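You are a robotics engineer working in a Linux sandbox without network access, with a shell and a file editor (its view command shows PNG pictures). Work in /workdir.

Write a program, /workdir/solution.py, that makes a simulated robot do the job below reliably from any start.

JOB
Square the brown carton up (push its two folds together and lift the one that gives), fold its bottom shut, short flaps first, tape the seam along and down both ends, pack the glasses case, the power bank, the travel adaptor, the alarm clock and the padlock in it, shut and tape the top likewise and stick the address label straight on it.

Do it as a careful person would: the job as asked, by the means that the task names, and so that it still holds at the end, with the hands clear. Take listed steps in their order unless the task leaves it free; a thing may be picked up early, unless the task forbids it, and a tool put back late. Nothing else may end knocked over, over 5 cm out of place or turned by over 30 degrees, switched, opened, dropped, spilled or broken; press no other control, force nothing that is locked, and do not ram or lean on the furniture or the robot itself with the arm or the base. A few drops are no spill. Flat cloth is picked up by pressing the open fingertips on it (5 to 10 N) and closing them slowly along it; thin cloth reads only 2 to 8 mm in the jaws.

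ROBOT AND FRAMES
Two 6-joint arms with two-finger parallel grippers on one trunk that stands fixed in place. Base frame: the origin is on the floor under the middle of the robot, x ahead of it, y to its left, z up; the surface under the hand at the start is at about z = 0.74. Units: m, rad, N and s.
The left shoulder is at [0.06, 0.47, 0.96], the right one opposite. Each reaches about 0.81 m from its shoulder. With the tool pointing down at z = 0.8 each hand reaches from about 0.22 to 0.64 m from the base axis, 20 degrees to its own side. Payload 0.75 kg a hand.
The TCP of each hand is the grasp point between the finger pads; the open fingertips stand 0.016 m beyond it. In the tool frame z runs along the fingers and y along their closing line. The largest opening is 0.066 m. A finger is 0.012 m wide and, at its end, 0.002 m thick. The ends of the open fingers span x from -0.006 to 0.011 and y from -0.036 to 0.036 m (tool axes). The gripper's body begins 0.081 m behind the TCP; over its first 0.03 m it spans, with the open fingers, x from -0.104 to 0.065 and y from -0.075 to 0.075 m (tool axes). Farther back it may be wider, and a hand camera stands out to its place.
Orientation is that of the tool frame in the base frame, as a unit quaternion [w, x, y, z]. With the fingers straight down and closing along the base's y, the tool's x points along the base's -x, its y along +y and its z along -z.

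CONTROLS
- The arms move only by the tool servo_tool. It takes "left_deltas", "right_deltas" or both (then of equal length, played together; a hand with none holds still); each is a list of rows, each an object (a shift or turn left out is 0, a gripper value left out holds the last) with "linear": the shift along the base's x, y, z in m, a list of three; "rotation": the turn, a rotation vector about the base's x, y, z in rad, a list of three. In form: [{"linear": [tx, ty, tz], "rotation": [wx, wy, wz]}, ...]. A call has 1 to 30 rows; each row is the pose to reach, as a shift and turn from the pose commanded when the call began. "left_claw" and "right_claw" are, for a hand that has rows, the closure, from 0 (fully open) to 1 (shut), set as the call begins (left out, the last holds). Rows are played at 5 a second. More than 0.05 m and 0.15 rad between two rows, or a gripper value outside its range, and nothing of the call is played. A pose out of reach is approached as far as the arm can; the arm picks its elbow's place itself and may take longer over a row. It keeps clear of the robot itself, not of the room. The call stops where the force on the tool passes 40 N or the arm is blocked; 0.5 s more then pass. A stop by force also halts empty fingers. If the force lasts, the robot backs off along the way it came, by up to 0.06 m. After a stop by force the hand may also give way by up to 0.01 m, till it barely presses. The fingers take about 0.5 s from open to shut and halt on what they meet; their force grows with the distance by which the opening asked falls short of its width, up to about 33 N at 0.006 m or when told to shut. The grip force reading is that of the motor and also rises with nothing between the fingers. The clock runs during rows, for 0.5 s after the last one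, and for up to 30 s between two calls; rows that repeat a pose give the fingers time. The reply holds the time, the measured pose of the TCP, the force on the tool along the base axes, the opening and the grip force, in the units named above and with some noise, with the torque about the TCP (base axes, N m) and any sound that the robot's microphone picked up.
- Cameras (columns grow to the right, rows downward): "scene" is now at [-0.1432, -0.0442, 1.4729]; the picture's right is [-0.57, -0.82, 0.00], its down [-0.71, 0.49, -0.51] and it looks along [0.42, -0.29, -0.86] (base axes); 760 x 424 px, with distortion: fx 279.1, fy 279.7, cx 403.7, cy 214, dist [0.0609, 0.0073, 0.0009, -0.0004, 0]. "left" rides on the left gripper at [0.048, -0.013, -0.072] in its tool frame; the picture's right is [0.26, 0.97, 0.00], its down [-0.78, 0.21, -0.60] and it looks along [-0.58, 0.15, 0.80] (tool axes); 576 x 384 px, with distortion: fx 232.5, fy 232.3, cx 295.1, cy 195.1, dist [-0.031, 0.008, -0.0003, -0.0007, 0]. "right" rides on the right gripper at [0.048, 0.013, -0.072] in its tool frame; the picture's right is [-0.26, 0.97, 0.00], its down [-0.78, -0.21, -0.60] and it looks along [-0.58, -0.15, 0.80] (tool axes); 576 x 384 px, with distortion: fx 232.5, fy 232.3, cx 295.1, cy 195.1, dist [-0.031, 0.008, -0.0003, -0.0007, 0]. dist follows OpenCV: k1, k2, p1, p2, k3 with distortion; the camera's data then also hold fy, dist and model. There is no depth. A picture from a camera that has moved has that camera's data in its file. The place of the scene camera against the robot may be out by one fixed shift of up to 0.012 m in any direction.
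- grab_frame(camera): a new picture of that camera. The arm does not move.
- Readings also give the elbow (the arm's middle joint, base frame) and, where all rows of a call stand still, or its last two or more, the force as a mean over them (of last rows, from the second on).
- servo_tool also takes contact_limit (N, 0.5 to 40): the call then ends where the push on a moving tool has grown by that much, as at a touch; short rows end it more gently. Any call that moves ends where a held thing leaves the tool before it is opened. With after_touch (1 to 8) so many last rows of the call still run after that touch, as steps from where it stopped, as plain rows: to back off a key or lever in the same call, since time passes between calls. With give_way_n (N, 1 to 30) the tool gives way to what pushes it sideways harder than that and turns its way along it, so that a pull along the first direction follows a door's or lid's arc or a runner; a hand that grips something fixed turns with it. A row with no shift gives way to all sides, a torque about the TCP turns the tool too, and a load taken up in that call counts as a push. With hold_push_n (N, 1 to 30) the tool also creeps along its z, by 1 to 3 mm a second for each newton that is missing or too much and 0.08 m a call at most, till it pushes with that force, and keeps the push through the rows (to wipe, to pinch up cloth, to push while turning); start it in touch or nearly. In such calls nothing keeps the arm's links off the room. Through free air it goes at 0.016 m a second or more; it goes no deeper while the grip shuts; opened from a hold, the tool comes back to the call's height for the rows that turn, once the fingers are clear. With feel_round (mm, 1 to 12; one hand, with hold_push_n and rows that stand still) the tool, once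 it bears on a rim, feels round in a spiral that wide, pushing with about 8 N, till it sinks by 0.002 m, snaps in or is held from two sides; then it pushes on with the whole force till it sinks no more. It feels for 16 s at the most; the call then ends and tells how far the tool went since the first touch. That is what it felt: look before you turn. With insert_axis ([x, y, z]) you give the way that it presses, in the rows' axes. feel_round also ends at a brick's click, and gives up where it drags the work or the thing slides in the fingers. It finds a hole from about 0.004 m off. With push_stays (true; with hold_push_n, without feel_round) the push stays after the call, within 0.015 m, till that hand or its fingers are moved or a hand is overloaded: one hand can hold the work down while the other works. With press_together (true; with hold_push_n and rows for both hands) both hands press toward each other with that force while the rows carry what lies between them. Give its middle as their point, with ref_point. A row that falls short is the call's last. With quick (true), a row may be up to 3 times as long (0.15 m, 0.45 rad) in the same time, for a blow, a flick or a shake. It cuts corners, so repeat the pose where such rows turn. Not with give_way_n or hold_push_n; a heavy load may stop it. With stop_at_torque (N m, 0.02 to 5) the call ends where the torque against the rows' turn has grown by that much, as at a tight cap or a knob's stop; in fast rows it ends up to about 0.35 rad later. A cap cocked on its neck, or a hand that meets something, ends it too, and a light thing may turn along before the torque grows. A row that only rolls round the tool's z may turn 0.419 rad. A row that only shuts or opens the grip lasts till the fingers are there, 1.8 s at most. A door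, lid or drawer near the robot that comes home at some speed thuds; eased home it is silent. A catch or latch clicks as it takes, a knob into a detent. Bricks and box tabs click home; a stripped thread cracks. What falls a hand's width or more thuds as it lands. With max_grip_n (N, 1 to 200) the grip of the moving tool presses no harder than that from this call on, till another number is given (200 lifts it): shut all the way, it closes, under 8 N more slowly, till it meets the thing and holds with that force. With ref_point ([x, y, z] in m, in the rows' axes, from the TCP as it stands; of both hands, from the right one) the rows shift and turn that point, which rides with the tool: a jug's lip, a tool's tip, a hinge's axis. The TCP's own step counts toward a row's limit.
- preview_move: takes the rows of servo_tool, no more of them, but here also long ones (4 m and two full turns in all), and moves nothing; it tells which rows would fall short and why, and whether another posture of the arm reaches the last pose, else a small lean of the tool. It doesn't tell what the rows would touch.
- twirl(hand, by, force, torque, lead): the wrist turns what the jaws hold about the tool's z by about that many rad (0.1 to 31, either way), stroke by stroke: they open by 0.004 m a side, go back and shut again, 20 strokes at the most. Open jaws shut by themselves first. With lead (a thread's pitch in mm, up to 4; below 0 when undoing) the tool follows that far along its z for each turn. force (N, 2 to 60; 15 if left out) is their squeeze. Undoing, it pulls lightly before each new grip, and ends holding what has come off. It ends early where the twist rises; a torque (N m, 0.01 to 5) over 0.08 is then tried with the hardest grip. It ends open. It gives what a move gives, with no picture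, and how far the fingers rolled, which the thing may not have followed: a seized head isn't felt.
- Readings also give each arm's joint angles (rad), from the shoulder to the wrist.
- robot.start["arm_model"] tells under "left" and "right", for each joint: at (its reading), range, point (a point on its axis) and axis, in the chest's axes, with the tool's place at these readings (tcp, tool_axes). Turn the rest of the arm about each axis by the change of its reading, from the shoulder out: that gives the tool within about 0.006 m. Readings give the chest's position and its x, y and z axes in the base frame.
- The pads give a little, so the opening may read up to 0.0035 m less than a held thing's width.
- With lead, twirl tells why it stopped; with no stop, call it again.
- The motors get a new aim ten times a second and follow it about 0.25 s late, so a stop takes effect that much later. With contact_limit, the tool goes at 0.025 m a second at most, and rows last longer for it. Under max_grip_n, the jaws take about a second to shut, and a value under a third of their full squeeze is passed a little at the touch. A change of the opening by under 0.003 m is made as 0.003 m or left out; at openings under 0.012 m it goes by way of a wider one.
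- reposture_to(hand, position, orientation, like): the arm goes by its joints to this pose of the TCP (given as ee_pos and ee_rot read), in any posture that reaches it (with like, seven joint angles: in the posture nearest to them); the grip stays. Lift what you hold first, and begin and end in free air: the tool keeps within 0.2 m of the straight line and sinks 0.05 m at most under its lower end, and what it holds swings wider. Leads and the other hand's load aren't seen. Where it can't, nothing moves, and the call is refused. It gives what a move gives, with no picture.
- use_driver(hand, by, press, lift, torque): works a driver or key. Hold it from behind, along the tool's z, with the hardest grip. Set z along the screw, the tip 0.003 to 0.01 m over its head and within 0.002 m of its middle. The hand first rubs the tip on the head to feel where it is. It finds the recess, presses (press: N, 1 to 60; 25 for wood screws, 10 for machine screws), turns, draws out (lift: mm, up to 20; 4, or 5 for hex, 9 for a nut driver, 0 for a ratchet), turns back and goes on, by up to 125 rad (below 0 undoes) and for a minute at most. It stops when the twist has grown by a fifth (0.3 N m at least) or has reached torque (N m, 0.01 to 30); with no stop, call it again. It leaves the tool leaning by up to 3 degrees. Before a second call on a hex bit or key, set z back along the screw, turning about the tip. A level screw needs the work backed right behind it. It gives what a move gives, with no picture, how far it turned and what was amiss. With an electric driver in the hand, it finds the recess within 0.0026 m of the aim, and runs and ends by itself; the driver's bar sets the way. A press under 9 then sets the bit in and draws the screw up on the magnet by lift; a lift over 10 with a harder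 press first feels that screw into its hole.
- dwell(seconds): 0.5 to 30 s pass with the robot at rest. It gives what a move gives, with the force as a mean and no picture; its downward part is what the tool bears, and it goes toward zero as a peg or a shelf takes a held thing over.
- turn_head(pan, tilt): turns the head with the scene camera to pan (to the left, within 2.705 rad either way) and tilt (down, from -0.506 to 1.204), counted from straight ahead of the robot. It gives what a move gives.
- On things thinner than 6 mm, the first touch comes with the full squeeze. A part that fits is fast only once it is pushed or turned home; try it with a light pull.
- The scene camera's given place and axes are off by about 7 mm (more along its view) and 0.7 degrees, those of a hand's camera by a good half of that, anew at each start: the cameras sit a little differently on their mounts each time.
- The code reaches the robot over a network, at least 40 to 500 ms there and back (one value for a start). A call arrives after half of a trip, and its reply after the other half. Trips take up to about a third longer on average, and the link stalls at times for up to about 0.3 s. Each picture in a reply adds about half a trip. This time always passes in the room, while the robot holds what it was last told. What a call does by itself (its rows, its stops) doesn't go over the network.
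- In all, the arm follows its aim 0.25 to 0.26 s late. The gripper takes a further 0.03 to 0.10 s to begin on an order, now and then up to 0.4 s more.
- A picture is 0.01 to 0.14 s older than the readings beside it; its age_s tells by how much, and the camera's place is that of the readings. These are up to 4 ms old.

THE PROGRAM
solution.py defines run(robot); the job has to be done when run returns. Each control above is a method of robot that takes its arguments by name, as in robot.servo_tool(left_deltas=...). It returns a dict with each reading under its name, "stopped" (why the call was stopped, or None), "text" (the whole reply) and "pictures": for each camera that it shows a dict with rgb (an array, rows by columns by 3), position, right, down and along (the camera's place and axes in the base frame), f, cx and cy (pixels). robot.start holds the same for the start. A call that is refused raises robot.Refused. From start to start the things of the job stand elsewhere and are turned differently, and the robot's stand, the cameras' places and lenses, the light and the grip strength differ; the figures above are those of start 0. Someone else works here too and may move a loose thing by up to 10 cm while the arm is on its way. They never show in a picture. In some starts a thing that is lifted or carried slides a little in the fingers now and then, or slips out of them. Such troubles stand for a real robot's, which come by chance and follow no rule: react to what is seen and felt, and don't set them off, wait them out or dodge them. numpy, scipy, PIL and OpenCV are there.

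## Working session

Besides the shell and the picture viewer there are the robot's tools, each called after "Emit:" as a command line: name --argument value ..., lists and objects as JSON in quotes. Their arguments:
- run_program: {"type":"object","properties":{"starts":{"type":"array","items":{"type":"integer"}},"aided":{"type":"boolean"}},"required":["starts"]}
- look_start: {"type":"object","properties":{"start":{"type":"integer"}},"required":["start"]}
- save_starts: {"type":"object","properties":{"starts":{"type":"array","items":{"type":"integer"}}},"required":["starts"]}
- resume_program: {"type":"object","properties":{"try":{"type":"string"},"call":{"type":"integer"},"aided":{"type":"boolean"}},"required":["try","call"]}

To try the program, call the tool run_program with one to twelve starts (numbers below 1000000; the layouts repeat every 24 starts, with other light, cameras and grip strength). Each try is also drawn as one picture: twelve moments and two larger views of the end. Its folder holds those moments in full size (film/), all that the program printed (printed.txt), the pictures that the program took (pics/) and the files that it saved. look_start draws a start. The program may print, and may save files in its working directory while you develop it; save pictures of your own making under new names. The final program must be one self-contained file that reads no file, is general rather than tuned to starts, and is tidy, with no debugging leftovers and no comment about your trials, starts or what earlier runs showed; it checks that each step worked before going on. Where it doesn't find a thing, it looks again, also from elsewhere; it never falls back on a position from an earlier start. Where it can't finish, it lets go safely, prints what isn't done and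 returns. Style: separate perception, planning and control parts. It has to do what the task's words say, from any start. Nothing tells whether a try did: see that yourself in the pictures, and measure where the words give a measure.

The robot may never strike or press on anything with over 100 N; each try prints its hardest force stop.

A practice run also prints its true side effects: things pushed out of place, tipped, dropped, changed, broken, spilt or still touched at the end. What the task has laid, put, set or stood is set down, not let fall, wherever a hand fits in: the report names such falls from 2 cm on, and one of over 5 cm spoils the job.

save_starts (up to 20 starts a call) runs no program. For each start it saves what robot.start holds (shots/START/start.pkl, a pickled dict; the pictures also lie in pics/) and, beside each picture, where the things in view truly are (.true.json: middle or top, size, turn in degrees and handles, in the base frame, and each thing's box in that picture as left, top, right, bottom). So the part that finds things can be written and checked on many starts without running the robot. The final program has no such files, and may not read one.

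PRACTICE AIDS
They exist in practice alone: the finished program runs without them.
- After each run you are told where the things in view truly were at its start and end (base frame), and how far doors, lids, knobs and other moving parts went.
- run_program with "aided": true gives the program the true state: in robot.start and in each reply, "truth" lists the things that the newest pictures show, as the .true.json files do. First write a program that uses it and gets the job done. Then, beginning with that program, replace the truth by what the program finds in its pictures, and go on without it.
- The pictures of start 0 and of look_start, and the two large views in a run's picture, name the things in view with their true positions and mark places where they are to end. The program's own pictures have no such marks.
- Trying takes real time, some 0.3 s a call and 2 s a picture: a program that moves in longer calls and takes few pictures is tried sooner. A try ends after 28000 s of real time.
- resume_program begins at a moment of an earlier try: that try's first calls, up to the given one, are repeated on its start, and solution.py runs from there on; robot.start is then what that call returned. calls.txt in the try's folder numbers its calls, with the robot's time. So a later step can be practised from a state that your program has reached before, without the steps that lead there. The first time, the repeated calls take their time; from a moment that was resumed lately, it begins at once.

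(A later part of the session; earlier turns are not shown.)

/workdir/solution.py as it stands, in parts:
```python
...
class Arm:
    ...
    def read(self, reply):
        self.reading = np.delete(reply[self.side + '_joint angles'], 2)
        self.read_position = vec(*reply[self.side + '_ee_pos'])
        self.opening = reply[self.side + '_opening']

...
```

```bash
cd /workdir; cat dev/hooks.py; cat dev/ev; sed -n '376,400p' runs/139_start3023/calls.txt | cut -c1-200
```

```text
import os,sys,glob,pickle,time
class Dev: n=0; truth={}; clock=0; quiet=False; job=None
_call=Rig.call
def _logged(s,control,**a):
    Dev.n+=1; r=_call(s,control,**a); Dev.clock=r.get('clock',Dev.clock)
    for t in r.get('truth',[]): Dev.truth[t['name']]=dict(t,n=Dev.n)
    if control in('servo_tool','reposture_to'):
        for k in SIDES:
            if k+'_deltas' in a or a.get('hand')==k:
                h=s.arms[k]; p,R=h.pose; dp,dR=h.aim
                print(f"[{Dev.n} t={Dev.clock:.0f}] {k[0]} p={p.round(3)} e={((p-dp)*1000).round().astype(int)} re={deg(rotvec_of(R@dR.T)).round().astype(int)} f={np.round(r[k+'_wrist_force']).astype(int)} op={h.opening}")
    for l in r['text'].split('\n'):
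        if l.startswith(('heard','stopped')) or 'leant' in l or 'out of reach' in l: print('   >>',Dev.n,l[:150])
    if control=='grab_frame':
        c=a['camera']; os.makedirs('my',exist_ok=True); p=r['pictures'][c]; name=f'my/{Dev.n:03d}_{c}'; cv2.imwrite(name+'.png',p['rgb'][:,:,::-1])
        pickle.dump({'pic':{k:v for k,v in p.items() if k!='rgb'},'truth':r.get('truth'),'arms':{k:dict(s.arms[k].__dict__) for k in SIDES},'scene_error':s.scene_error},open(name+'.pkl','wb'))
    return r
Rig.call=_logged
def save(rig):
    os.makedirs('st',exist_ok=True); rb=rig.robot; rig.robot=None
    pickle.dump((Dev.job or rig,Dev.n,Dev.truth),open(f'st/{Dev.n}.pk','wb')); rig.robot=rb
def _saving(f):
    def g(s,*a,**k):
        try: return f(s,*a,**k)
        finally: save(s)
    return g
for _n in('play','reposture','wait'): setattr(Rig,_n,_saving(getattr(Rig,_n)))
def flaps(*only):
    out=[]; o2=[]
    for n,t in Dev.truth.items():
        if t['n']!=Dev.n: continue
        if 'now' in t:
            if abs(t['now'])>0.5: out.append(f"{n.replace('brown carton ','').replace(' flap','').replace(' wall','').replace(' bottom','B').replace(' top','T')}={t['now']:g}")
        elif n=='brown carton' or any(o in n for o in only) or ('tape' in n and 'gun' not in n): o2.append(f"{n.split()[-1]} {t.get('centre',t.get('top'))} yaw {t.get('yaw')} tilt {t.get('tilt')}")
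    print('    T',' '.join(sorted(out)),'|','; '.join(o2))
def see(rig,c='scene',*only):
    rig.call('grab_frame',camera=c); flaps(*only); save(rig)
def begin(robot,state=None):
    sys.stdout=open('log.txt','w',buffering=1); rig=Rig(robot)
    if state:
        f=glob.glob(f"/workdir/runs/{state[0]:03d}_*{state[2] if len(state)>2 else str()}/st/{state[1]}.pk*")[0]; d=pickle.load(open(f,'rb'))
        if f.endswith('pk'):
            o,Dev.n,Dev.truth=d; getattr(o,'rig',o).robot=robot; return o
        Dev.n,Dev.truth=d['n'],d['truth']
        for k,h in rig.arms.items(): e=d[k]; h.offsets=e['off']; h.commanded=e['cp'],e['cR']; h.posture=e['dq']; h.direction=e['dir']; h.reading=e['q']; h.read_position=e['rp']; h.opening=e['open']
        rig.right.mount=np.r_[rad([-0.41,-0.37,0.13]),0.0047,0.0001,-0.0033]; rig.left.mount=np.r_[rad([-0.14,-0.25,0.33]),0,-0.0003,0.0044]
    return rig
def errs(j):
    o=[]
    for k,f in j.bench.places.items():
        t=Dev.truth.get({'label':'address label','carton':'brown carton left wall','gun':'tape gun'}.get(k,k))
        if t and f and k!='carton':
            c=f.moved(w=0.0135*(k=='padlock')); o.append(f"{k.split()[-1][:4]} {((c.origin-t['centre'])[:2]*1000).round().astype(int)} {wrap(f.yaw-t['yaw'],90):.0f}")
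    print('ERR',Dev.n,'; '.join(o))
_solve=Calibration.solve
def _s(s):
    r=_solve(s); print('CAL share',round(r,2)); return r
Calibration.solve=_s
_plan_move=plan_move
def plan_move(name,*a):
    c=_plan_move(name,*a); print('MOVE',name,c and (c.side,c.hold,c.spot)); return c
def ctruth():
    T=Dev.truth; o={}
    for k,t in T.items():
        if 'now' in t and t['n']>=Dev.n-1: o[k.replace('brown carton ','').replace(' flap','').replace(' wall','').replace(' bottom','B').replace(' top','T')]=t['now']
    t=T.get('brown carton'); s=f"{t['centre']} yaw {t['yaw']+90:.1f} tilt {t.get('tilt')}" if t and t['n']>=Dev.n-1 else ''
    return s+' '+' '.join(f'{k}={v:g}' for k,v in o.items() if abs(v)>0.5)
_fc=Bench.fit_carton
def _fit(s,*a,**k):
    r=_fc(s,*a,**k); print('FIT',Dev.n,s.places['carton'],np.round(r,1),'| T',ctruth()); return r
Bench.fit_carton=_fit
def steps(robot,cls,todo,state=None):
    import traceback
    j=begin(robot,state)
    if state: j.__class__=cls
    else: j=cls(robot)
    Dev.job=j
    try:
        for s in todo:
            print('STEP',getattr(s,'__name__',s),Dev.n); save(j.rig)
            if isinstance(s,str): j.attempt(getattr(j,s))
            else: s(j)
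        print('DONE',Dev.n); save(j.rig)
    except Exception: print('FAILED',Dev.n,''.join(traceback.format_exc().splitlines(True)[-12:]))
Dev.watch=None
def _watching(f):
    def g(s,*a,**k):
        r=f(s,*a,**k)
        if Dev.watch:
            for c in Dev.watch: s.call('grab_frame',camera=c)
            print('  T',ctruth())
        return r
    return g
Rig.move=_watching(Rig.move); Rig.wait=_watching(Rig.wait)
def watch(*c):
    def f(j): Dev.watch=c
    return f
def fin(j): Dev.watch=None; j.withdraw(); j.rig.call('grab_frame',camera='scene'); print('  T',ctruth())

def gtruth(j):
    T=Dev.truth; t=T.get('red tape gun'); b=T.get('brown carton inside') 
    if not t or t['n']!=Dev.n or not j.rig.right.taken: return ''
    p,R=j.rig.right.pose; G=R@gun_in_hand(GUN_DROOP).T
    c=vec(*t['centre']); a=unit(c-vec(*t['handles'][0])); Gt=spin(np.cross(unit(G@vec(0.0939,0.0179,0)),a))@G; rt=c+Gt@ROLLER
    F=Frame(*b['top'][:2],wrap(b['yaw']+90,180)) if b and b['n']==Dev.n else j.carton
    return f"roller {(F.local(rt)*1000).round()} box {F} z {b['top'][2] if b else 0} {'' if b and b['n']==Dev.n else 'old'}"
_w2=Rig.move
def _mv(s,*a,**k):
    r=_w2(s,*a,**k)
    if Dev.watch and Dev.job.rig.right.taken and Dev.job.rig.right.taken[0]=='gun': print('  G',gtruth(Dev.job))
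    return r
Rig.move=_mv

def whole(robot,state=None,first=0,last=99,extra={}):
    "the whole job, or steps first..last after a resume"
    import traceback
    j=begin(robot,state)
    if state: j.__class__=Labelling
    else: j=Labelling(robot)
    Dev.job=j; t0=time.process_time()
    try:
        for k,(what,*step) in list(enumerate(job_steps(j)))[first:last+1]:
            print('STEP',k,what,Dev.n,'t=%.0f cpu=%.0f'%(Dev.clock,time.process_time()-t0)); save(j.rig); Dev.watch=extra.get(k)
            j.attempt(*step)
        print('DONE',Dev.n,'t=%.0f cpu=%.0f'%(Dev.clock,time.process_time()-t0)); save(j.rig)
    except Exception: print('FAILED',Dev.n,''.join(traceback.format_exc().splitlines(True)[-12:]))

_lg=Preparation.let_go
def _let(s):
    import traceback
    e=sys.exc_info()
    if e[0]: print('WHERE',Dev.n,e[0].__name__,' '.join(f'{f.name}:{f.lineno}' for f in traceback.extract_tb(e[2]) if '/src/' in f.filename))
    return _lg(s)
Preparation.let_go=_let
_si=Taping.sight
def _sight(s,top):
    r=_si(s,top); print('SIGHT',s.carton,((r.frame.origin-s.carton.origin)@s.carton.R*1000).round()[:2],round((r.top-top)*1000)); return r
Taping.sight=_sight
_st=Taping.stick
def _stick(s,line,place,tries):
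    n=Dev.n; r=_st(s,line,place,tries)
    if Dev.n-n>1 or not r: print('STUCK',round(place[0],3),round(place[1],3),f'x{Dev.n-n}','' if r else 'NO')
    return r
Taping.stick=_stick
_fb=Taping.find_bare
def _bare(s,top):
    r=_fb(s,top); print('BARE',r); return r
Taping.find_bare=_bare
_pp=plan_push
def plan_push(name,f,*a):
    r=_pp(name,f,*a); print('PUSH',Dev.n,name,f,round(a[-1]-0.4,1),r and (r.side,(r.poses[2][0]-r.poses[1][0]).round(3),r.downward,round(float(deg(np.arcsin(-0.9999*r.poses[1][1][2,2])))))); return r
Bench.gun_rest='side'
def gun_truth(t):
    c,h=vec(*t['centre']),vec(*t['handles'][0]); d=c-h; tilt=t.get('tilt',0)
    rest='side' if tilt<30 else 'wrong side' if tilt>150 else 'edge' if d[2]>0.024 else 'back'
    m=GUN_RESTS[rest][0]@vec(0.0939,0.0179,0)
    return Frame(*c[:2],heading(d)-heading(m)),rest
_rf=Bench.refind
def _refind(s,name,view):
    r=_rf(s,name,view)
    t=Dev.truth.get('red tape gun')
    if name=='gun' and t: 
        f,rest=gun_truth(t); print('GUN',Dev.n,view.side,r,s.gun_rest,'| T',f,rest,t['centre'][2],t['handles'][0][2],t.get('tilt'),'' if t['n']==Dev.n else 'old')
        if getattr(Dev,'gun_aid',0) and t['n']==Dev.n and (rest!=s.gun_rest or r is None or r.gap(f)[0]>0.03 or r.gap(f)[1]>15):
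            r,s.gun_rest=place([view],resting_gun(rest,gun_solids()),f,is_gun,reaches=(14,8,4,2))[0],rest; print('GUN fixed',r)
    return r
Bench.refind=_refind
def drops(robot,state,count=6,seed=0,top=HIGH_TOP,watch=None,aid=0,peek=0):
    "let the gun go at random points of its way, and recover"
    import traceback
    j=begin(robot,state); j.__class__=Labelling; Dev.job=j; rig=j.rig; rng=np.random.default_rng(seed); Dev.gun_aid=aid
    try:
        for k in range(count):
            j.attempt(j.return_gun); j.withdraw(); j.find_standing(top,SHUT,FOLDED); j.take_gun()
            above=j.carton.moved(w=-0.04).pose(taping(rng.choice((-0.1,-0.1,-0.05)),rng.choice((0.05,0.1)),rng.uniform(0,15),top))
            legs=list(plan_swing(rig.right.posture,above,rig.gap('right'),j.bench.table))
            last=best_postures('right',*stacked([above]),legs[-1] if legs else rig.right.posture)[1][0]
            n=rng.choice((1,2,2,2)) if legs else 0
            for q in legs[:n]: rig.travel('right',q,margin=0.015)
            path=paced('right',plan_route('right',rig.right.posture,(legs+[last])[n],rig.gap('right'),0.015),0.6); m=rng.integers(2,len(path)-1)
            print('STEP',k,'drop',Dev.n,'t=0',n,m,len(path)); rig.play({'right':path[:m-1]})
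            try: rig.play({'right':path[m-1:m+3]},{'right':0})
            except Trouble: pass
            rig.right.empty(); save(rig)
            for _ in range(peek): see(rig,'scene','gun')
            if peek>1: return
            j.let_go(); Dev.watch=watch
            j.attempt(j.return_gun,tries=2); Dev.watch=None
        print('DONE',Dev.n); save(rig)
    except Exception: print('FAILED',Dev.n,''.join(traceback.format_exc().splitlines(True)[-12:]))
def _get(s):
    if '_jpg' not in s.__dict__: s._jpg=cv2.imencode('.jpg',s.rgb.astype(np.uint8),[cv2.IMWRITE_JPEG_QUALITY,92])[1]
    return dict(s.__dict__,rgb=None)
def _set(s,d):
    s.__dict__.update(d)
    if s.rgb is None: s.rgb=cv2.imdecode(s._jpg,1).astype(np.float32)
View.__getstate__=_get; View.__setstate__=_set
def _gunlog(f):
    def g(s,*a,**k):
        try: return f(s,*a,**k)
        finally:
            if getattr(Dev,'gunwatch',0):
                s.call('grab_frame',camera='scene'); t=Dev.truth.get('red tape gun')
                if t and t['n']==Dev.n: print('  GT',Dev.n,t['centre'],'h',t['handles'][0],'tilt',t.get('tilt'),'tcp',s.right.pose[0].round(3),'op',s.right.opening)
    return g
Rig.move=_gunlog(Rig.move); Rig.grip=_gunlog(Rig.grip)
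def recover(robot,state,tries=1,watch=1):
    import traceback
    j=begin(robot,state); j.__class__=Labelling; Dev.job=j
    try:
        j.let_go(); Dev.gunwatch=watch
        for k in range(tries):
            try: j.return_gun(); break
            except Trouble as e: print('return_gun:',e); Dev.gunwatch=0; j.let_go()
        print('DONE',Dev.n); save(j.rig)
    except Exception: print('FAILED',Dev.n,''.join(traceback.format_exc().splitlines(True)[-12:]))

class Enough(BaseException): pass
def tape1(robot,state,step=7,cams=('right',),passes=1,calls=60):
    "one pass of taping with the truth of the roller printed"
    ls=Taping.lay_strip; si=Taping.sight; left=[passes]; st=Taping.stick; n0=[0]
    def sight(s,top):
        if not left[0]: raise Enough
        left[0]-=1; r=si(s,top); Dev.watch=cams; n0[0]=Dev.n; print('LINE',r.frame,round(r.top,4)); return r
    def stick(s,line,place,tries):
        if Dev.n-n0[0]>calls*(1+len(cams)): raise Enough
        print('PLACE',place.round(3),'w',round(line.frame.local(s.carton.origin)[0]*1000)); return st(s,line,place,tries)
    sd=GunHandling.set_down
    def set_down(s,*a): Dev.watch=None; return sd(s,*a)
    Taping.sight,Taping.stick,GunHandling.set_down=sight,stick,set_down
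    with suppress(Enough): whole(robot,state,step,step)
#!/bin/bash
# dev/ev RUN : the events of whole runs
for d in /workdir/runs/$1*; do echo "== $(basename $d)"; grep -E '^[a-z_]+: |^FAILED|^DONE|^WHERE|^BARE|thud|crack|^PUSH|LABEL|^STEP' $d/log.txt | sed -E 's/^STEP ([0-9]+) [a-z ]+ ([0-9]+) t=.*/<\1:\2>/; s/^ +>> //; s/^STUCK/ST/; s/  +/ /g; s/stopped in row [0-9]+ //; s/; the commanded.*//; s/\(the readings.*//; s/^BARE \[\]/B0/; s/^WHERE ([0-9]+) (Trouble|Stopped)/@\1/; s/(attempt|repeat|<genexpr>|move|play):[0-9]+ ?//g; s/^FAILED ([0-9]+).*/FAILED \1/; s/the force on the tool passed its limit at/F/' | cut -c1-${2:-130} | awk '{k=$0; if(k ~ /^@/) sub(/^@[0-9]+/,"",k); if(k ~ /^(ST|B)/ || seen[k]++<2) print}' | tr '\n' ' '; echo; done
376 886.0 s servo_tool
377 888.8 s servo_tool
378 888.9 s grab_frame
379 895.0 s servo_tool
380 898.4 s servo_tool
381 900.2 s servo_tool
382 901.8 s servo_tool
383 902.7 s servo_tool
384 904.3 s servo_tool
385 905.8 s servo_tool
386 907.3 s servo_tool
387 908.9 s servo_tool
388 910.5 s servo_tool
389 912.1 s servo_tool
390 913.9 s servo_tool
391 915.0 s servo_tool
392 916.2 s servo_tool
393 917.8 s servo_tool
394 919.5 s servo_tool
395 926.2 s servo_tool
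396 931.8 s servo_tool
397 931.9 s grab_frame
398 932.1 s grab_frame
399 938.7 s servo_tool
400 942.9 s servo_tool
```

```bash
cd /workdir; grep -n -A48 '^STEP 9' runs/139_start3023/log.txt | cut -c1-210 | sed -n '8,50p'
```

```text
427-[361 t=862] l p=[0.465 0.003 0.985] e=[138 105  65] re=[ 3  3 14] f=[-6  7  3] op=0.066
428-[362 t=863] l p=[ 0.322 -0.101  0.923] e=[-5  2  3] re=[0 0 0] f=[-4  8  5] op=0.066
429-[363 t=866] r p=[ 0.502 -0.413  0.922] e=[-1  1  2] re=[0 0 0] f=[-11   2   0] op=0.0658
430-[364 t=868] l p=[ 0.342 -0.132  0.924] e=[-2  1  4] re=[0 0 0] f=[-6 14  4] op=0.066
431-[364 t=868] r p=[ 0.487 -0.387  0.919] e=[ 1 -4 -1] re=[0 0 0] f=[14 -4 -3] op=0.0658
432-[365 t=869] l p=[ 0.342 -0.133  0.924] e=[-2  0  4] re=[0 0 0] f=[-10  20   4] op=0.0659
433-[365 t=869] r p=[ 0.486 -0.388  0.92 ] e=[ 1 -5  0] re=[ 0 -1  0] f=[ 15 -10  -3] op=0.0658
434-[366 t=870] l p=[ 0.342 -0.133  0.924] e=[-2  0  4] re=[0 0 0] f=[-10  20   5] op=0.0659
435-[366 t=870] r p=[ 0.486 -0.388  0.92 ] e=[ 1 -5  1] re=[ 0 -1  0] f=[ 14 -10  -2] op=0.0658
436-[367 t=871] l p=[ 0.349 -0.131  0.923] e=[-2 -1  3] re=[0 0 0] f=[-3  3 -3] op=0.0659
437-[367 t=871] r p=[ 0.48  -0.392  0.919] e=[ 0 -7 -1] re=[0 0 0] f=[ 17 -10  -4] op=0.0658
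438-[368 t=872] l p=[ 0.354 -0.128  0.923] e=[-3 -2  3] re=[0 0 0] f=[-2  1 -2] op=0.0659
439-[368 t=872] r p=[ 0.475 -0.395  0.92 ] e=[ 0 -7  0] re=[0 0 0] f=[ 17 -11  -4] op=0.0658
440-[369 t=872] l p=[ 0.361 -0.124  0.923] e=[-3 -1  3] re=[0 0 0] f=[-9 15  3] op=0.0659
441-[369 t=872] r p=[ 0.469 -0.396  0.919] e=[ 0 -7 -1] re=[0 0 0] f=[ 15 -12  -4] op=0.0658
442-[370 t=873] l p=[ 0.371 -0.119  0.924] e=[0 1 4] re=[0 0 0] f=[-10  18   5] op=0.0659
443-[370 t=873] r p=[ 0.463 -0.397  0.92 ] e=[ 0 -6  0] re=[0 0 0] f=[ 16 -11  -4] op=0.0658
444-[371 t=874] l p=[ 0.379 -0.116  0.924] e=[1 1 4] re=[0 0 0] f=[-9 18  5] op=0.0659
445-[371 t=874] r p=[ 0.458 -0.398  0.919] e=[ 0 -5 -1] re=[0 0 0] f=[ 15 -11  -3] op=0.0658
446-[372 t=875] l p=[ 0.387 -0.113  0.923] e=[2 2 3] re=[0 0 0] f=[-9 17  5] op=0.0659
447-[372 t=875] r p=[ 0.452 -0.399  0.919] e=[ 0 -5 -1] re=[0 0 0] f=[ 14 -10  -3] op=0.0658
448-[373 t=876] l p=[ 0.388 -0.113  0.923] e=[3 2 3] re=[0 0 0] f=[-5 10  3] op=0.066
449-[373 t=876] r p=[ 0.453 -0.399  0.919] e=[ 0 -5 -1] re=[0 0 0] f=[ 9 -4 -3] op=0.0658
450-[374 t=878] l p=[ 0.376 -0.081  0.92 ] e=[0 0 0] re=[0 0 0] f=[  7 -11  -8] op=0.066
451-[374 t=878] r p=[ 0.461 -0.427  0.921] e=[0 1 1] re=[0 0 0] f=[-9  3  1] op=0.0658
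452-[375 t=884] l p=[0.395 0.621 1.074] e=[219   6 -15] re=[ 14  -9 -27] f=[8 4 2] op=0.066
453-[376 t=886] l p=[0.174 0.618 1.091] e=[-1  2  2] re=[0 0 0] f=[3 3 4] op=0.066
454-[377 t=889] r p=[ 0.178 -0.616  1.09 ] e=[2 0 1] re=[0 0 0] f=[ 3 -3  4] op=0.0658
455-FIT 378 (0.4246, -0.2555, 14.2) [90.6 86.9 90.  86.6 89.9] | T [0.328, -0.275, 0.886] yaw 15.0 tilt 90 frontB=90.1 rightB=89.9 right=90
456-[379 t=895] l p=[ 0.377 -0.082  0.902] e=[-4 -1  2] re=[ 0  0 -1] f=[-6  9  4] op=0.066
457-[380 t=898] r p=[ 0.468 -0.429  0.901] e=[-1  1  1] re=[0 0 0] f=[-9  4  1] op=0.0658
458-[381 t=900] l p=[ 0.39  -0.113  0.901] e=[1 2 1] re=[0 0 0] f=[-8 13  4] op=0.066
459-[381 t=900] r p=[ 0.461 -0.401  0.899] e=[ 1 -5 -1] re=[0 0 0] f=[13 -6 -6] op=0.0658
460-[382 t=902] l p=[ 0.391 -0.114  0.901] e=[2 1 2] re=[ 0 -1  0] f=[-7 19  1] op=0.066
461-[382 t=902] r p=[ 0.461 -0.401  0.9  ] e=[ 0 -5  0] re=[ 0 -1  0] f=[ 10 -12  -6] op=0.0658
462-[383 t=903] l p=[ 0.391 -0.114  0.902] e=[2 1 2] re=[ 0 -1  0] f=[-8 20  1] op=0.066
463-[383 t=903] r p=[ 0.461 -0.401  0.9  ] e=[ 0 -5  1] re=[ 0 -1  0] f=[  9 -14  -6] op=0.0658
464-[384 t=904] l p=[ 0.384 -0.119  0.929] e=[5 2 1] re=[ 0 -1  0] f=[ 6 -1 -7] op=0.066
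465-[384 t=904] r p=[ 0.449 -0.406  0.928] e=[ 0 -5  0] re=[0 0 0] f=[ 13 -14  -7] op=0.0658
466-[385 t=906] l p=[ 0.374 -0.126  0.94 ] e=[2 1 5] re=[0 0 0] f=[-9 18  4] op=0.066
467-[385 t=906] r p=[ 0.442 -0.409  0.936] e=[ 0 -2  1] re=[0 0 0] f=[-7 -7  2] op=0.066
468-[386 t=907] l p=[ 0.376 -0.129  0.934] e=[4 2 4] re=[-1  0  0] f=[-8 19  3] op=0.066
```

```bash
cd /workdir; grep -A75 '^\[386 ' runs/139_start3023/log.txt | cut -c1-170 | awk 'NR>2' | grep -v '^\[39[56]' | head -64
```

```text
[387 t=909] l p=[ 0.374 -0.135  0.912] e=[3 1 7] re=[-1  0  0] f=[-10  21   6] op=0.066
[387 t=909] r p=[ 0.441 -0.419  0.907] e=[ 0 -3  2] re=[0 0 0] f=[-2 -7  3] op=0.066
[388 t=910] l p=[ 0.371 -0.142  0.898] e=[ 1 -1  7] re=[-1  0  0] f=[-12  21   5] op=0.066
[388 t=910] r p=[ 0.441 -0.424  0.892] e=[ 1 -4  1] re=[ 0  0 -1] f=[-6 -7  3] op=0.066
[389 t=912] l p=[ 0.377 -0.146  0.877] e=[ 1 -1  5] re=[-1  0  0] f=[-11  20   3] op=0.066
[389 t=912] r p=[ 0.446 -0.429  0.873] e=[ 0 -7  1] re=[ 0  0 -1] f=[  5 -12  -7] op=0.0658
[390 t=914] l p=[ 0.39  -0.147  0.847] e=[4 1 7] re=[-1 -1  0] f=[-8 21  7] op=0.066
[390 t=914] r p=[ 0.453 -0.43   0.841] e=[-1 -8  1] re=[0 0 0] f=[ 12 -15  -7] op=0.0658
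[391 t=915] l p=[ 0.389 -0.147  0.822] e=[4 1 7] re=[-1  0  0] f=[-8 21  7] op=0.066
[391 t=915] r p=[ 0.454 -0.43   0.819] e=[ 0 -8  4] re=[0 0 0] f=[ -5 -10   4] op=0.0658
[392 t=916] l p=[ 0.39  -0.147  0.801] e=[4 1 6] re=[ 0 -1  0] f=[-10  23   9] op=0.066
[392 t=916] r p=[ 0.454 -0.43   0.798] e=[ 0 -7  2] re=[0 0 0] f=[ -3 -11   5] op=0.0658
[393 t=918] l p=[ 0.391 -0.147  0.798] e=[5 1 3] re=[ 0 -1  0] f=[-2  6  4] op=0.066
[393 t=918] r p=[ 0.457 -0.43   0.795] e=[ 3 -8  0] re=[ 0 -1 -1] f=[ 1 -4  2] op=0.0658
[394 t=920] l p=[ 0.378 -0.113  0.793] e=[ 1  0 -2] re=[0 0 0] f=[  8 -12 -10] op=0.066
[394 t=920] r p=[ 0.463 -0.456  0.797] e=[0 0 2] re=[0 0 0] f=[-9  3  5] op=0.0658
FIT 397 (0.4661, -0.2801, 13.8) [90.5 85.2 90.  86.2 89.9] | T [0.415, -0.285, 0.742] yaw 14.0 tilt 0 backB=90.1 back=90 rightB=89.9 right=90
[399 t=939] l p=[ 0.375 -0.118  0.843] e=[-3 -1  3] re=[-1  0 -1] f=[-7  9  6] op=0.066
[400 t=943] r p=[ 0.464 -0.465  0.841] e=[0 0 1] re=[0 0 0] f=[-9  3  6] op=0.0658
[401 t=944] l p=[ 0.387 -0.15   0.843] e=[0 1 3] re=[0 0 0] f=[-8 13  8] op=0.0659
[401 t=944] r p=[ 0.457 -0.433  0.84 ] e=[ 1 -1  0] re=[0 0 0] f=[10 -5 -9] op=0.0658
[402 t=946] l p=[ 0.386 -0.151  0.843] e=[0 0 3] re=[0 0 0] f=[-12  23   7] op=0.066
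[402 t=946] r p=[ 0.456 -0.433  0.841] e=[ 1 -2  1] re=[0 0 0] f=[  8 -13  -8] op=0.0659
[403 t=947] l p=[ 0.386 -0.151  0.843] e=[0 0 3] re=[0 0 0] f=[-10  19   5] op=0.066
[403 t=947] r p=[ 0.456 -0.433  0.841] e=[ 1 -2  1] re=[0 0 0] f=[  9 -12  -8] op=0.066
[404 t=948] l p=[ 0.386 -0.151  0.88 ] e=[-1 -1  0] re=[-1  0  0] f=[  7  -4 -11] op=0.066
[404 t=948] r p=[ 0.455 -0.434  0.88 ] e=[ 0 -3  0] re=[0 0 0] f=[ 12 -14 -11] op=0.066
[405 t=950] l p=[ 0.386 -0.149  0.891] e=[-2 -1  0] re=[0 0 0] f=[  7  -6 -11] op=0.066
[405 t=950] r p=[ 0.457 -0.431  0.892] e=[ 0 -3  1] re=[0 0 0] f=[  5 -10  -7] op=0.0658
[406 t=952] l p=[ 0.387 -0.148  0.871] e=[-1  0 -1] re=[0 0 0] f=[ -1   7 -10] op=0.0659
[406 t=952] r p=[ 0.458 -0.43   0.874] e=[ 1 -5  2] re=[ 1  0 -1] f=[ 11 -14  -8] op=0.0659
[407 t=953] l p=[ 0.388 -0.147  0.855] e=[ 2  1 15] re=[-8 11  1] f=[ 1 -2  1] op=0.066
[407 t=953] r p=[ 0.455 -0.429  0.861] e=[ 1 -6 20] re=[ 3 13 -1] f=[-8  3  3] op=0.0658
   >> 407 stopped in row 5 (right hand): the force on the tool passed its limit at 40 N (the readings are from after the stop); the commanded pose is now the me
turn_over: stopped in row 5 (right hand): the force on the tool passed its limit at 40 N (the readings are from after the stop); the commanded pose is now the measured on
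WHERE 407 Stopped attempt:27 turn_over:30 tumble:133 squeeze:113 move:175 play:155
[408 t=954] l p=[ 0.388 -0.147  0.856] e=[0 0 0] re=[0 0 0] f=[ 2 -4  0] op=0.066
[408 t=954] r p=[ 0.455 -0.429  0.861] e=[0 0 0] re=[0 0 0] f=[-8  4  3] op=0.0658
[409 t=956] l p=[ 0.388 -0.147  0.856] e=[0 0 0] re=[0 0 0] f=[ 1 -3 -1] op=0.066
[410 t=957] l p=[ 0.382 -0.108  0.902] e=[ 0  1 -7] re=[0 0 0] f=[  8 -11  -8] op=0.066
[411 t=958] r p=[ 0.456 -0.429  0.861] e=[0 0 0] re=[0 0 0] f=[-6  2  2] op=0.0658
[412 t=960] r p=[ 0.467 -0.466  0.91 ] e=[ 0 -1 -3] re=[0 1 0] f=[ 3  0 -6] op=0.0658
[413 t=966] l p=[0.175 0.619 1.084] e=[-1  3 -6] re=[0 0 0] f=[4 4 3] op=0.066
[414 t=967] l p=[0.174 0.615 1.084] e=[-2  0 -5] re=[0 0 0] f=[-1  1 -5] op=0.066
[415 t=972] r p=[ 0.177 -0.615  1.085] e=[ 2  0 -4] re=[0 0 0] f=[ 1 -3  5] op=0.0658
[416 t=973] r p=[ 0.175 -0.616  1.086] e=[-1  0 -3] re=[0 0 0] f=[-1  2 -7] op=0.0658
[417 t=974] l p=[0.175 0.615 1.086] e=[-1  0 -3] re=[0 0 0] f=[ 0  2 -3] op=0.066
[418 t=975] r p=[ 0.175 -0.616  1.086] e=[-1  0 -3] re=[0 0 0] f=[-2  0 -4] op=0.0658
FIT 419 (0.4199, -0.2901, 13.9) [90.2 89.3 89.9 89.2 90.2] | T [0.516, -0.259, 0.79] yaw 14.0 tilt 90 back=90 rightT=1.5
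STEP 10 pack the items 420 t=975 cpu=101
[421 t=976] l p=[0.175 0.615 1.087] e=[-1  0 -3] re=[0 0 0] f=[ 0  1 -2] op=0.066
[422 t=977] r p=[ 0.175 -0.616  1.087] e=[-1  0 -2] re=[0 0 0] f=[-1  0 -4] op=0.0658
FIT 423 (0.4186, -0.2900, 13.8) [90.2  0.   1.   1.1  1.4] | T [0.516, -0.259, 0.79] yaw 14.0 tilt 90 back=90 rightT=1.5
[424 t=978] l p=[0.175 0.615 1.087] e=[-1  0 -2] re=[0 0 0] f=[ 0  1 -2] op=0.066
[425 t=979] r p=[ 0.175 -0.616  1.087] e=[-1  0 -2] re=[0 0 0] f=[-2  0 -2] op=0.0658
MOVE glasses case ('left', (0, 90, 0, 0), (0.3600, 0.0200, 90.0))
[427 t=983] r p=[ 0.175 -0.616  1.087] e=[-1 -1 -2] re=[0 0 0] f=[-1  0 -2] op=0.0658
[428 t=987] l p=[0.41  0.129 0.832] e=[-3  1  3] re=[0 0 0] f=[-9  8  1] op=0.066
[430 t=988] l p=[0.416 0.129 0.816] e=[-2  1  2] re=[0 0 0] f=[-8  8  2] op=0.066
[432 t=989] l p=[0.417 0.128 0.801] e=[0 0 2] re=[0 0 0] f=[ 1 -2  4] op=0.066
[433 t=991] l p=[0.417 0.129 0.76 ] e=[0 0 2] re=[0 0 0] f=[ 0 -1  5] op=0.066
[434 t=992] l p=[0.417 0.129 0.76 ] e=[0 1 2] re=[0 0 0] f=[-2  1  5] op=0.0512
[435 t=994] l p=[0.417 0.129 0.81 ] e=[ 0  0 -2] re=[0 0 0] f=[ 2 -1 -9] op=0.0512
[436 t=995] l p=[0.358 0.024 0.809] e=[-2  0  0] re=[0 0 0] f=[-7 10  1] op=0.0512
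```

```bash
cd /workdir; cp solution.py tmp/before_tidy.py; awk 'length>120 {f=FILENAME; sub(/src\//,"",f); print substr(f,1,2)":"FNR":"$0}' src/*.py; python3 - <<'P'
import re
s=open('/workdir/solution.py').read()
print([s[:m.start()].count('\n')+1 for m in re.finditer(r'\n{4,}',s)])
P
```

```text
20:66:        q = np.where(np.abs(first - q).sum(-1, keepdims=True) < np.abs(second - q).sum(-1, keepdims=True), first, second)
25:23:# the ways that the gun can rest on the table: its axes in a frame whose W runs from handle to roll, and its origin's height
25:76:    return Block(frame, (-length / 2, length / 2 + SHACKLE * (name == 'padlock')), (-width / 2, width / 2), (0, TABLE_Z + height))
25:81:    return [brick((-0.15, -0.025), (-0.028, -0.006), (-0.017, 0.017), 0.005), drum(0.04, 0.011, 0.055, (-0.024, 0.0245))]
25:92:    span = np.array([(x, y + d, z) for x, y in ((0.0872, 0.035), (0.1323, -0.0534)) for d in (0, 0.001) for z in (-0.024, 0.024)])
30:185:    depths = [entry_depth(block.corners, eye, points.reshape(-1, 3) - eye).reshape(points.shape[:-1]) for block in blocks]
30:302:    """A guess (x, y, yaw, ...) for the solids shape(values), slid and turned for as long as they cover more of a colour."""
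30:306:        values, last = max(values + np.r_[0 * steps[:1], steps, -steps], key=lambda trial: coverage(view, shape(trial), colour)), values
32:15:    near = np.array([(-0.0104, 0.035, -0.02), (-0.0014, 0.0328, 0.016), (0.0092, 0.0328, 0.016), (0.0153, 0.052, -0.02)])
32:28:            unknowns[side, 'offsets'], unknowns[side, 'mount'] = (np.zeros(6), OFFSET_SPREAD), (np.zeros(6), MOUNT_SPREAD)
32:37:        targets += [(Frame(*self.values[name]).world(self.things[name][1]), *self.things[name][2:]) for name in self.things]
34:119:            found.append(place([view], resting_gun('side', gun_solids()), guess, is_gun, reaches=(reach, reach / 2, 3, 2)))
34:124:    """How well the gun that rests this way, with its handle or its middle near a point, matches a view; and its frame."""
34:138:    guess, reach = Frame(*slid_over(view, shape, max(guesses, key=score), colour)), max(pixels_for(view, 0.012, point), 6)
34:155:    """Where the held gun's roller rests on this top, by its black end, given about where it is and the gun's axes; or None."""
34:159:        points = np.array([(radius * cos(angle), radius * sin(angle), 0.0255) for radius, angles in rings for angle in angles])
34:176:    """Whether a place of the seam is yellower than the board beside it; the tall carton may be turned over by an angle."""
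40:34:    return np.where(first, room[..., 0], room[..., 1]), np.where(first[..., None, None], paths[..., 0, :, :], paths[..., 1, :, :])
40:40:    steps = np.array([length * unit(up * Z - back * R[:, 2]) for up, back in ((1, 0), (1, 1), (0, 1)) for length in (0.04, 0.1)])
40:45:    """The corners of the way between two postures. The wrist passes straight only while all other joints stand still."""
42:18:                       + [(u, 0.012, np.interp(u, (-0.115, -0.09, 0.02, 0.06, 0.115), (3, -6, -12, -18, -34)), 1.2, -4.5)
42:31:GUN_LEAN, GUN_DROOP = 44, 50                   # the hand's lean toward the handle as it takes the gun, and once it hangs
42:128:    return [shifted(straddling(angle, top, 0.025), 0.06 * Y + 0.02 * Z), straddling(angle, top, 0.025), straddling(angle, top),
42:181:    """The way that lays the gun on its side when it hangs from x on its handle, with the jaws' line `across` in its axes.
42:203:    return [taping(*step[:3], top) for number, place in enumerate(TAPE_PLACES) for step in (*TAPE_LEADS.get(number, ()), place)]
42:218:    return [(out, height + 0.02 * (height > 0), tilt, 0, 0), (out, 0.06, tilt, 0, 0), (np.clip(u, -0.1, 0), 0.1, 0, 0, 0)]
42:229:    return [on_label(skew, -0.047, LABEL_Z + z, 18, back) for z, back in ((0.03, 0.045), (0.003, 0.035), (0, 0), (0.13, 0))]
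42:258:    balls = np.array([(0.04, 0.011, 0, 0.053), (0.105, -0.03, 0, 0.028), (0.135, -0.04, 0, 0.02), (-0.02, -0.017, 0, 0.022),
44:97:    return Stage([(side, [turning_over(*TURNING_OVER[0], end, 0.03)] + [turning_over(*step, end) for step in TURNING_OVER])
44:109:        options = {skew: best_postures('left', *stacked(filled_in(label.poses(peeling(skew))))) for skew in range(0, -45, -5)}
44:112:        dabs = [dabbing(LABEL_SPOT.at(w, u, 0), gap) for w, u, gap in ((0.06, 0.03, 0.05), (0.06, 0.03, 0), (-0.06, -0.03, 0))]
44:113:        super().__init__([('left', laying(self.skew) + leaving_label(self.skew)), ('right', dabs)], FOOTPRINT, STANDING_FEET)
44:148:                              ('shut top', closing_stage(LOW_TOP), 'tape top'), ('label', LabellingStage(label), 'tape top')):
44:241:    stage = Stage([(side, [shifted(pose, 0.04 * Z), pose]) for side, pose in both.items()], FLAT_PRINT, ((-0.05, -0.097),))
44:245:    direct, first, second = (plan_slide(a, b, FLAT_PRINT, table, blocks) for a, b in ((start, goal), (start, middle), (middle, goal)))
44:246:    if start.gap(middle)[0] < 0.02 or all(best_postures('left', *stacked([frame.pose(shifted(both['left'], rise * Z)) for frame in direct]))[0] > 0.05
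46:43:    return min(room / 0.15, clearance(side, path, hand_balls(), fixed).min() / 0.005, 1) + min(brush, 0.003) / 0.015 - 0.2
46:48:    return max(rate_hold_here(side, name, hold, frame, fixed, loose) - awkwardness(hold) for side in SIDES for hold in holds(name))
46:57:    touched = [KDTree(low[low[:, 3] == radius, :2]).query(points[..., :2], distance_upper_bound=radius + 0.015)[0] < np.inf
46:89:    """A way to slide an item, from behind or by pressing on it, to where it can be taken with more than the least ease."""
46:97:        hands = product(SIDES, (90, 70, 58, 48, 38, 30), (0, -25, 25), (None, 0.018, 0.026, 0.035)) if ease > least else ()
46:101:            poses = frame.poses([shifted(start, 0.04 * Z), start, shifted(start, (distance + (gap or 0.005) - 0.005) * way)])
46:116:        return min(1, *rate_motion('right', way, blocks + [gun_blocks(frame, rest)['gun']])) - awkwardness((*hold, 0)) / 2, x, way
46:125:        room, paths = best_postures('right', np.concatenate([np.tile(before[0], (len(p), 1, 1)), p], 1), np.r_[before[1], R])
46:132:    options = [hold_option(*hold) for hold in product((-0.125, -0.09), (0, 180), (90, 70, 50, 110, 130), (0, -14, 14, -28, 28))]
46:142:    spots = np.array([home.numbers, *product(np.arange(0.36, 0.68, 0.02), np.arange(-0.9, -0.35, 0.03), range(-60, 61, 15))])
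46:148:    """Two postures between which the upright right hand turns the gun to a goal's heading, low and far from the edge."""
50:27:        self.taken = None              # the name of that thing, and a frame on the table and a way of poses to put it there
50:142:            length = max(separation(forward(side, a), forward(side, b), 0.045, 0.135) for side, a, b in zip(paths, rows[-1], row))
50:148:                arguments[arm.side + '_deltas'] = [{'linear': (p - p0).tolist(), 'rotation': rotvec_of(R @ R0.T).tolist()}
55:50:        return np.clip(vec(near.x - reach, near.x + reach, near.y - reach, near.y + reach), whole[[0, 0, 2, 2]], whole[[1, 1, 3, 3]])
60:67:                succeeds(self.rig.move, 0.03, contact_limit=12, **{side: shifted(arm.aim, (arm.taken[2][-1][0] - arm.aim[0]) * Z)})
60:79:        rig.blocks.update(unknown=Block(BASE, (0, 2), (-2, 2), (0, 0.84)), card=Block(BASE, (0.66, 2), (-2, 2), (0, 1.02)))
60:155:            rig.move(**{side: frame.pose(grasping(*hold[:3], 0, 0.055))}, claws={side: closure_for(ITEMS[name].width + 0.018)})
60:174:        points = frame.world(np.outer(block.centre[0] + vec(-1, 0, 1) * (block.half[0] - 0.02), X) + (TABLE_Z + 0.025) * Z)
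60:243:        """Move the easiest of the items that lie in the way, or that the carton would cut off; whether there was one."""
60:265:        return sorted(names, key=lambda name: -places[name].y - ease_of_taking(name, places[name], fixed, self.bench.loose_blocks(name)))
62:9:        here, best = stage.rate(np.array([self.carton.numbers, site.numbers]), self.bench.table, self.bench.fixed_blocks(), -9)
62:64:        steps = [(shear, np.interp(shear, *np.array(SQUARING).T[:2]), 0)] + [step for step in SQUARING if step[0] > shear + 3]
62:144:            elif not self.tumble(self.carton.moved(u=-0.12 * cos(shear)), self.plan['stand up'][1], STANDING_UP, standing_up,
64:26:            aim, hold = plan_shift(top, self.carton, Frame(*(site.numbers + lag)), self.bench.table, self.bench.fixed_blocks())
64:49:        ways = {side: frame.poses(on_short_flap(end, angle, top) for angle in runs[side]) for side, end in END_OF.items()}
64:98:        rig.move(0.05, left=self.carton.poses([pinching(side, 60, top), pinching(side, 45, top), pinching(side, 45, top, 0.165)]))
64:122:        rig.travel('right', frame.pose(pressing_near_flap(near, top, 0.04)), [frame.pose(pressing_near_flap(90, top))], claw=0)
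65:45:        """Lift the fallen gun by its handle, in a grip so light that it turns and hangs, and lay it down the right way."""
66:33:            rig.right.push, rig.left.push = along * line.frame.U + up * Z, rig.left.push * Z - 0.7 * along * line.frame.U
66:34:            rig.move(0.03 if along or up else 0.05, 0.4, right=line.frame.pose(taping(u, height, tilt, line.top)), left=rig.left.aim)
66:73:        return [number for number in range(len(SEAM)) if not shows_tape(hand if number < 2 else scene, frame, top, number)]
68:77:        if waiting and not (self.stow(waiting[0]) or self.hand_across(waiting[0], False) or any(map(self.stow, waiting[1:]))
70:49:        points = [frame.local(label.at(w, u, 0)) for u in (-0.025, 0.025) for w in np.sign(u) * np.linspace(-0.056, 0.056, 7)]
70:50:        rig.travel('right', frame.pose(dabbing(points[0], 0.04)), [frame.pose(dabbing(point)) for point in points], claw=1)
70:62:        self.dab(self.find_stuck_label() or Frame(*self.carton.world(LABEL_SPOT.origin)[:2], self.carton.yaw + LABEL_SPOT.yaw))
[1114]
```

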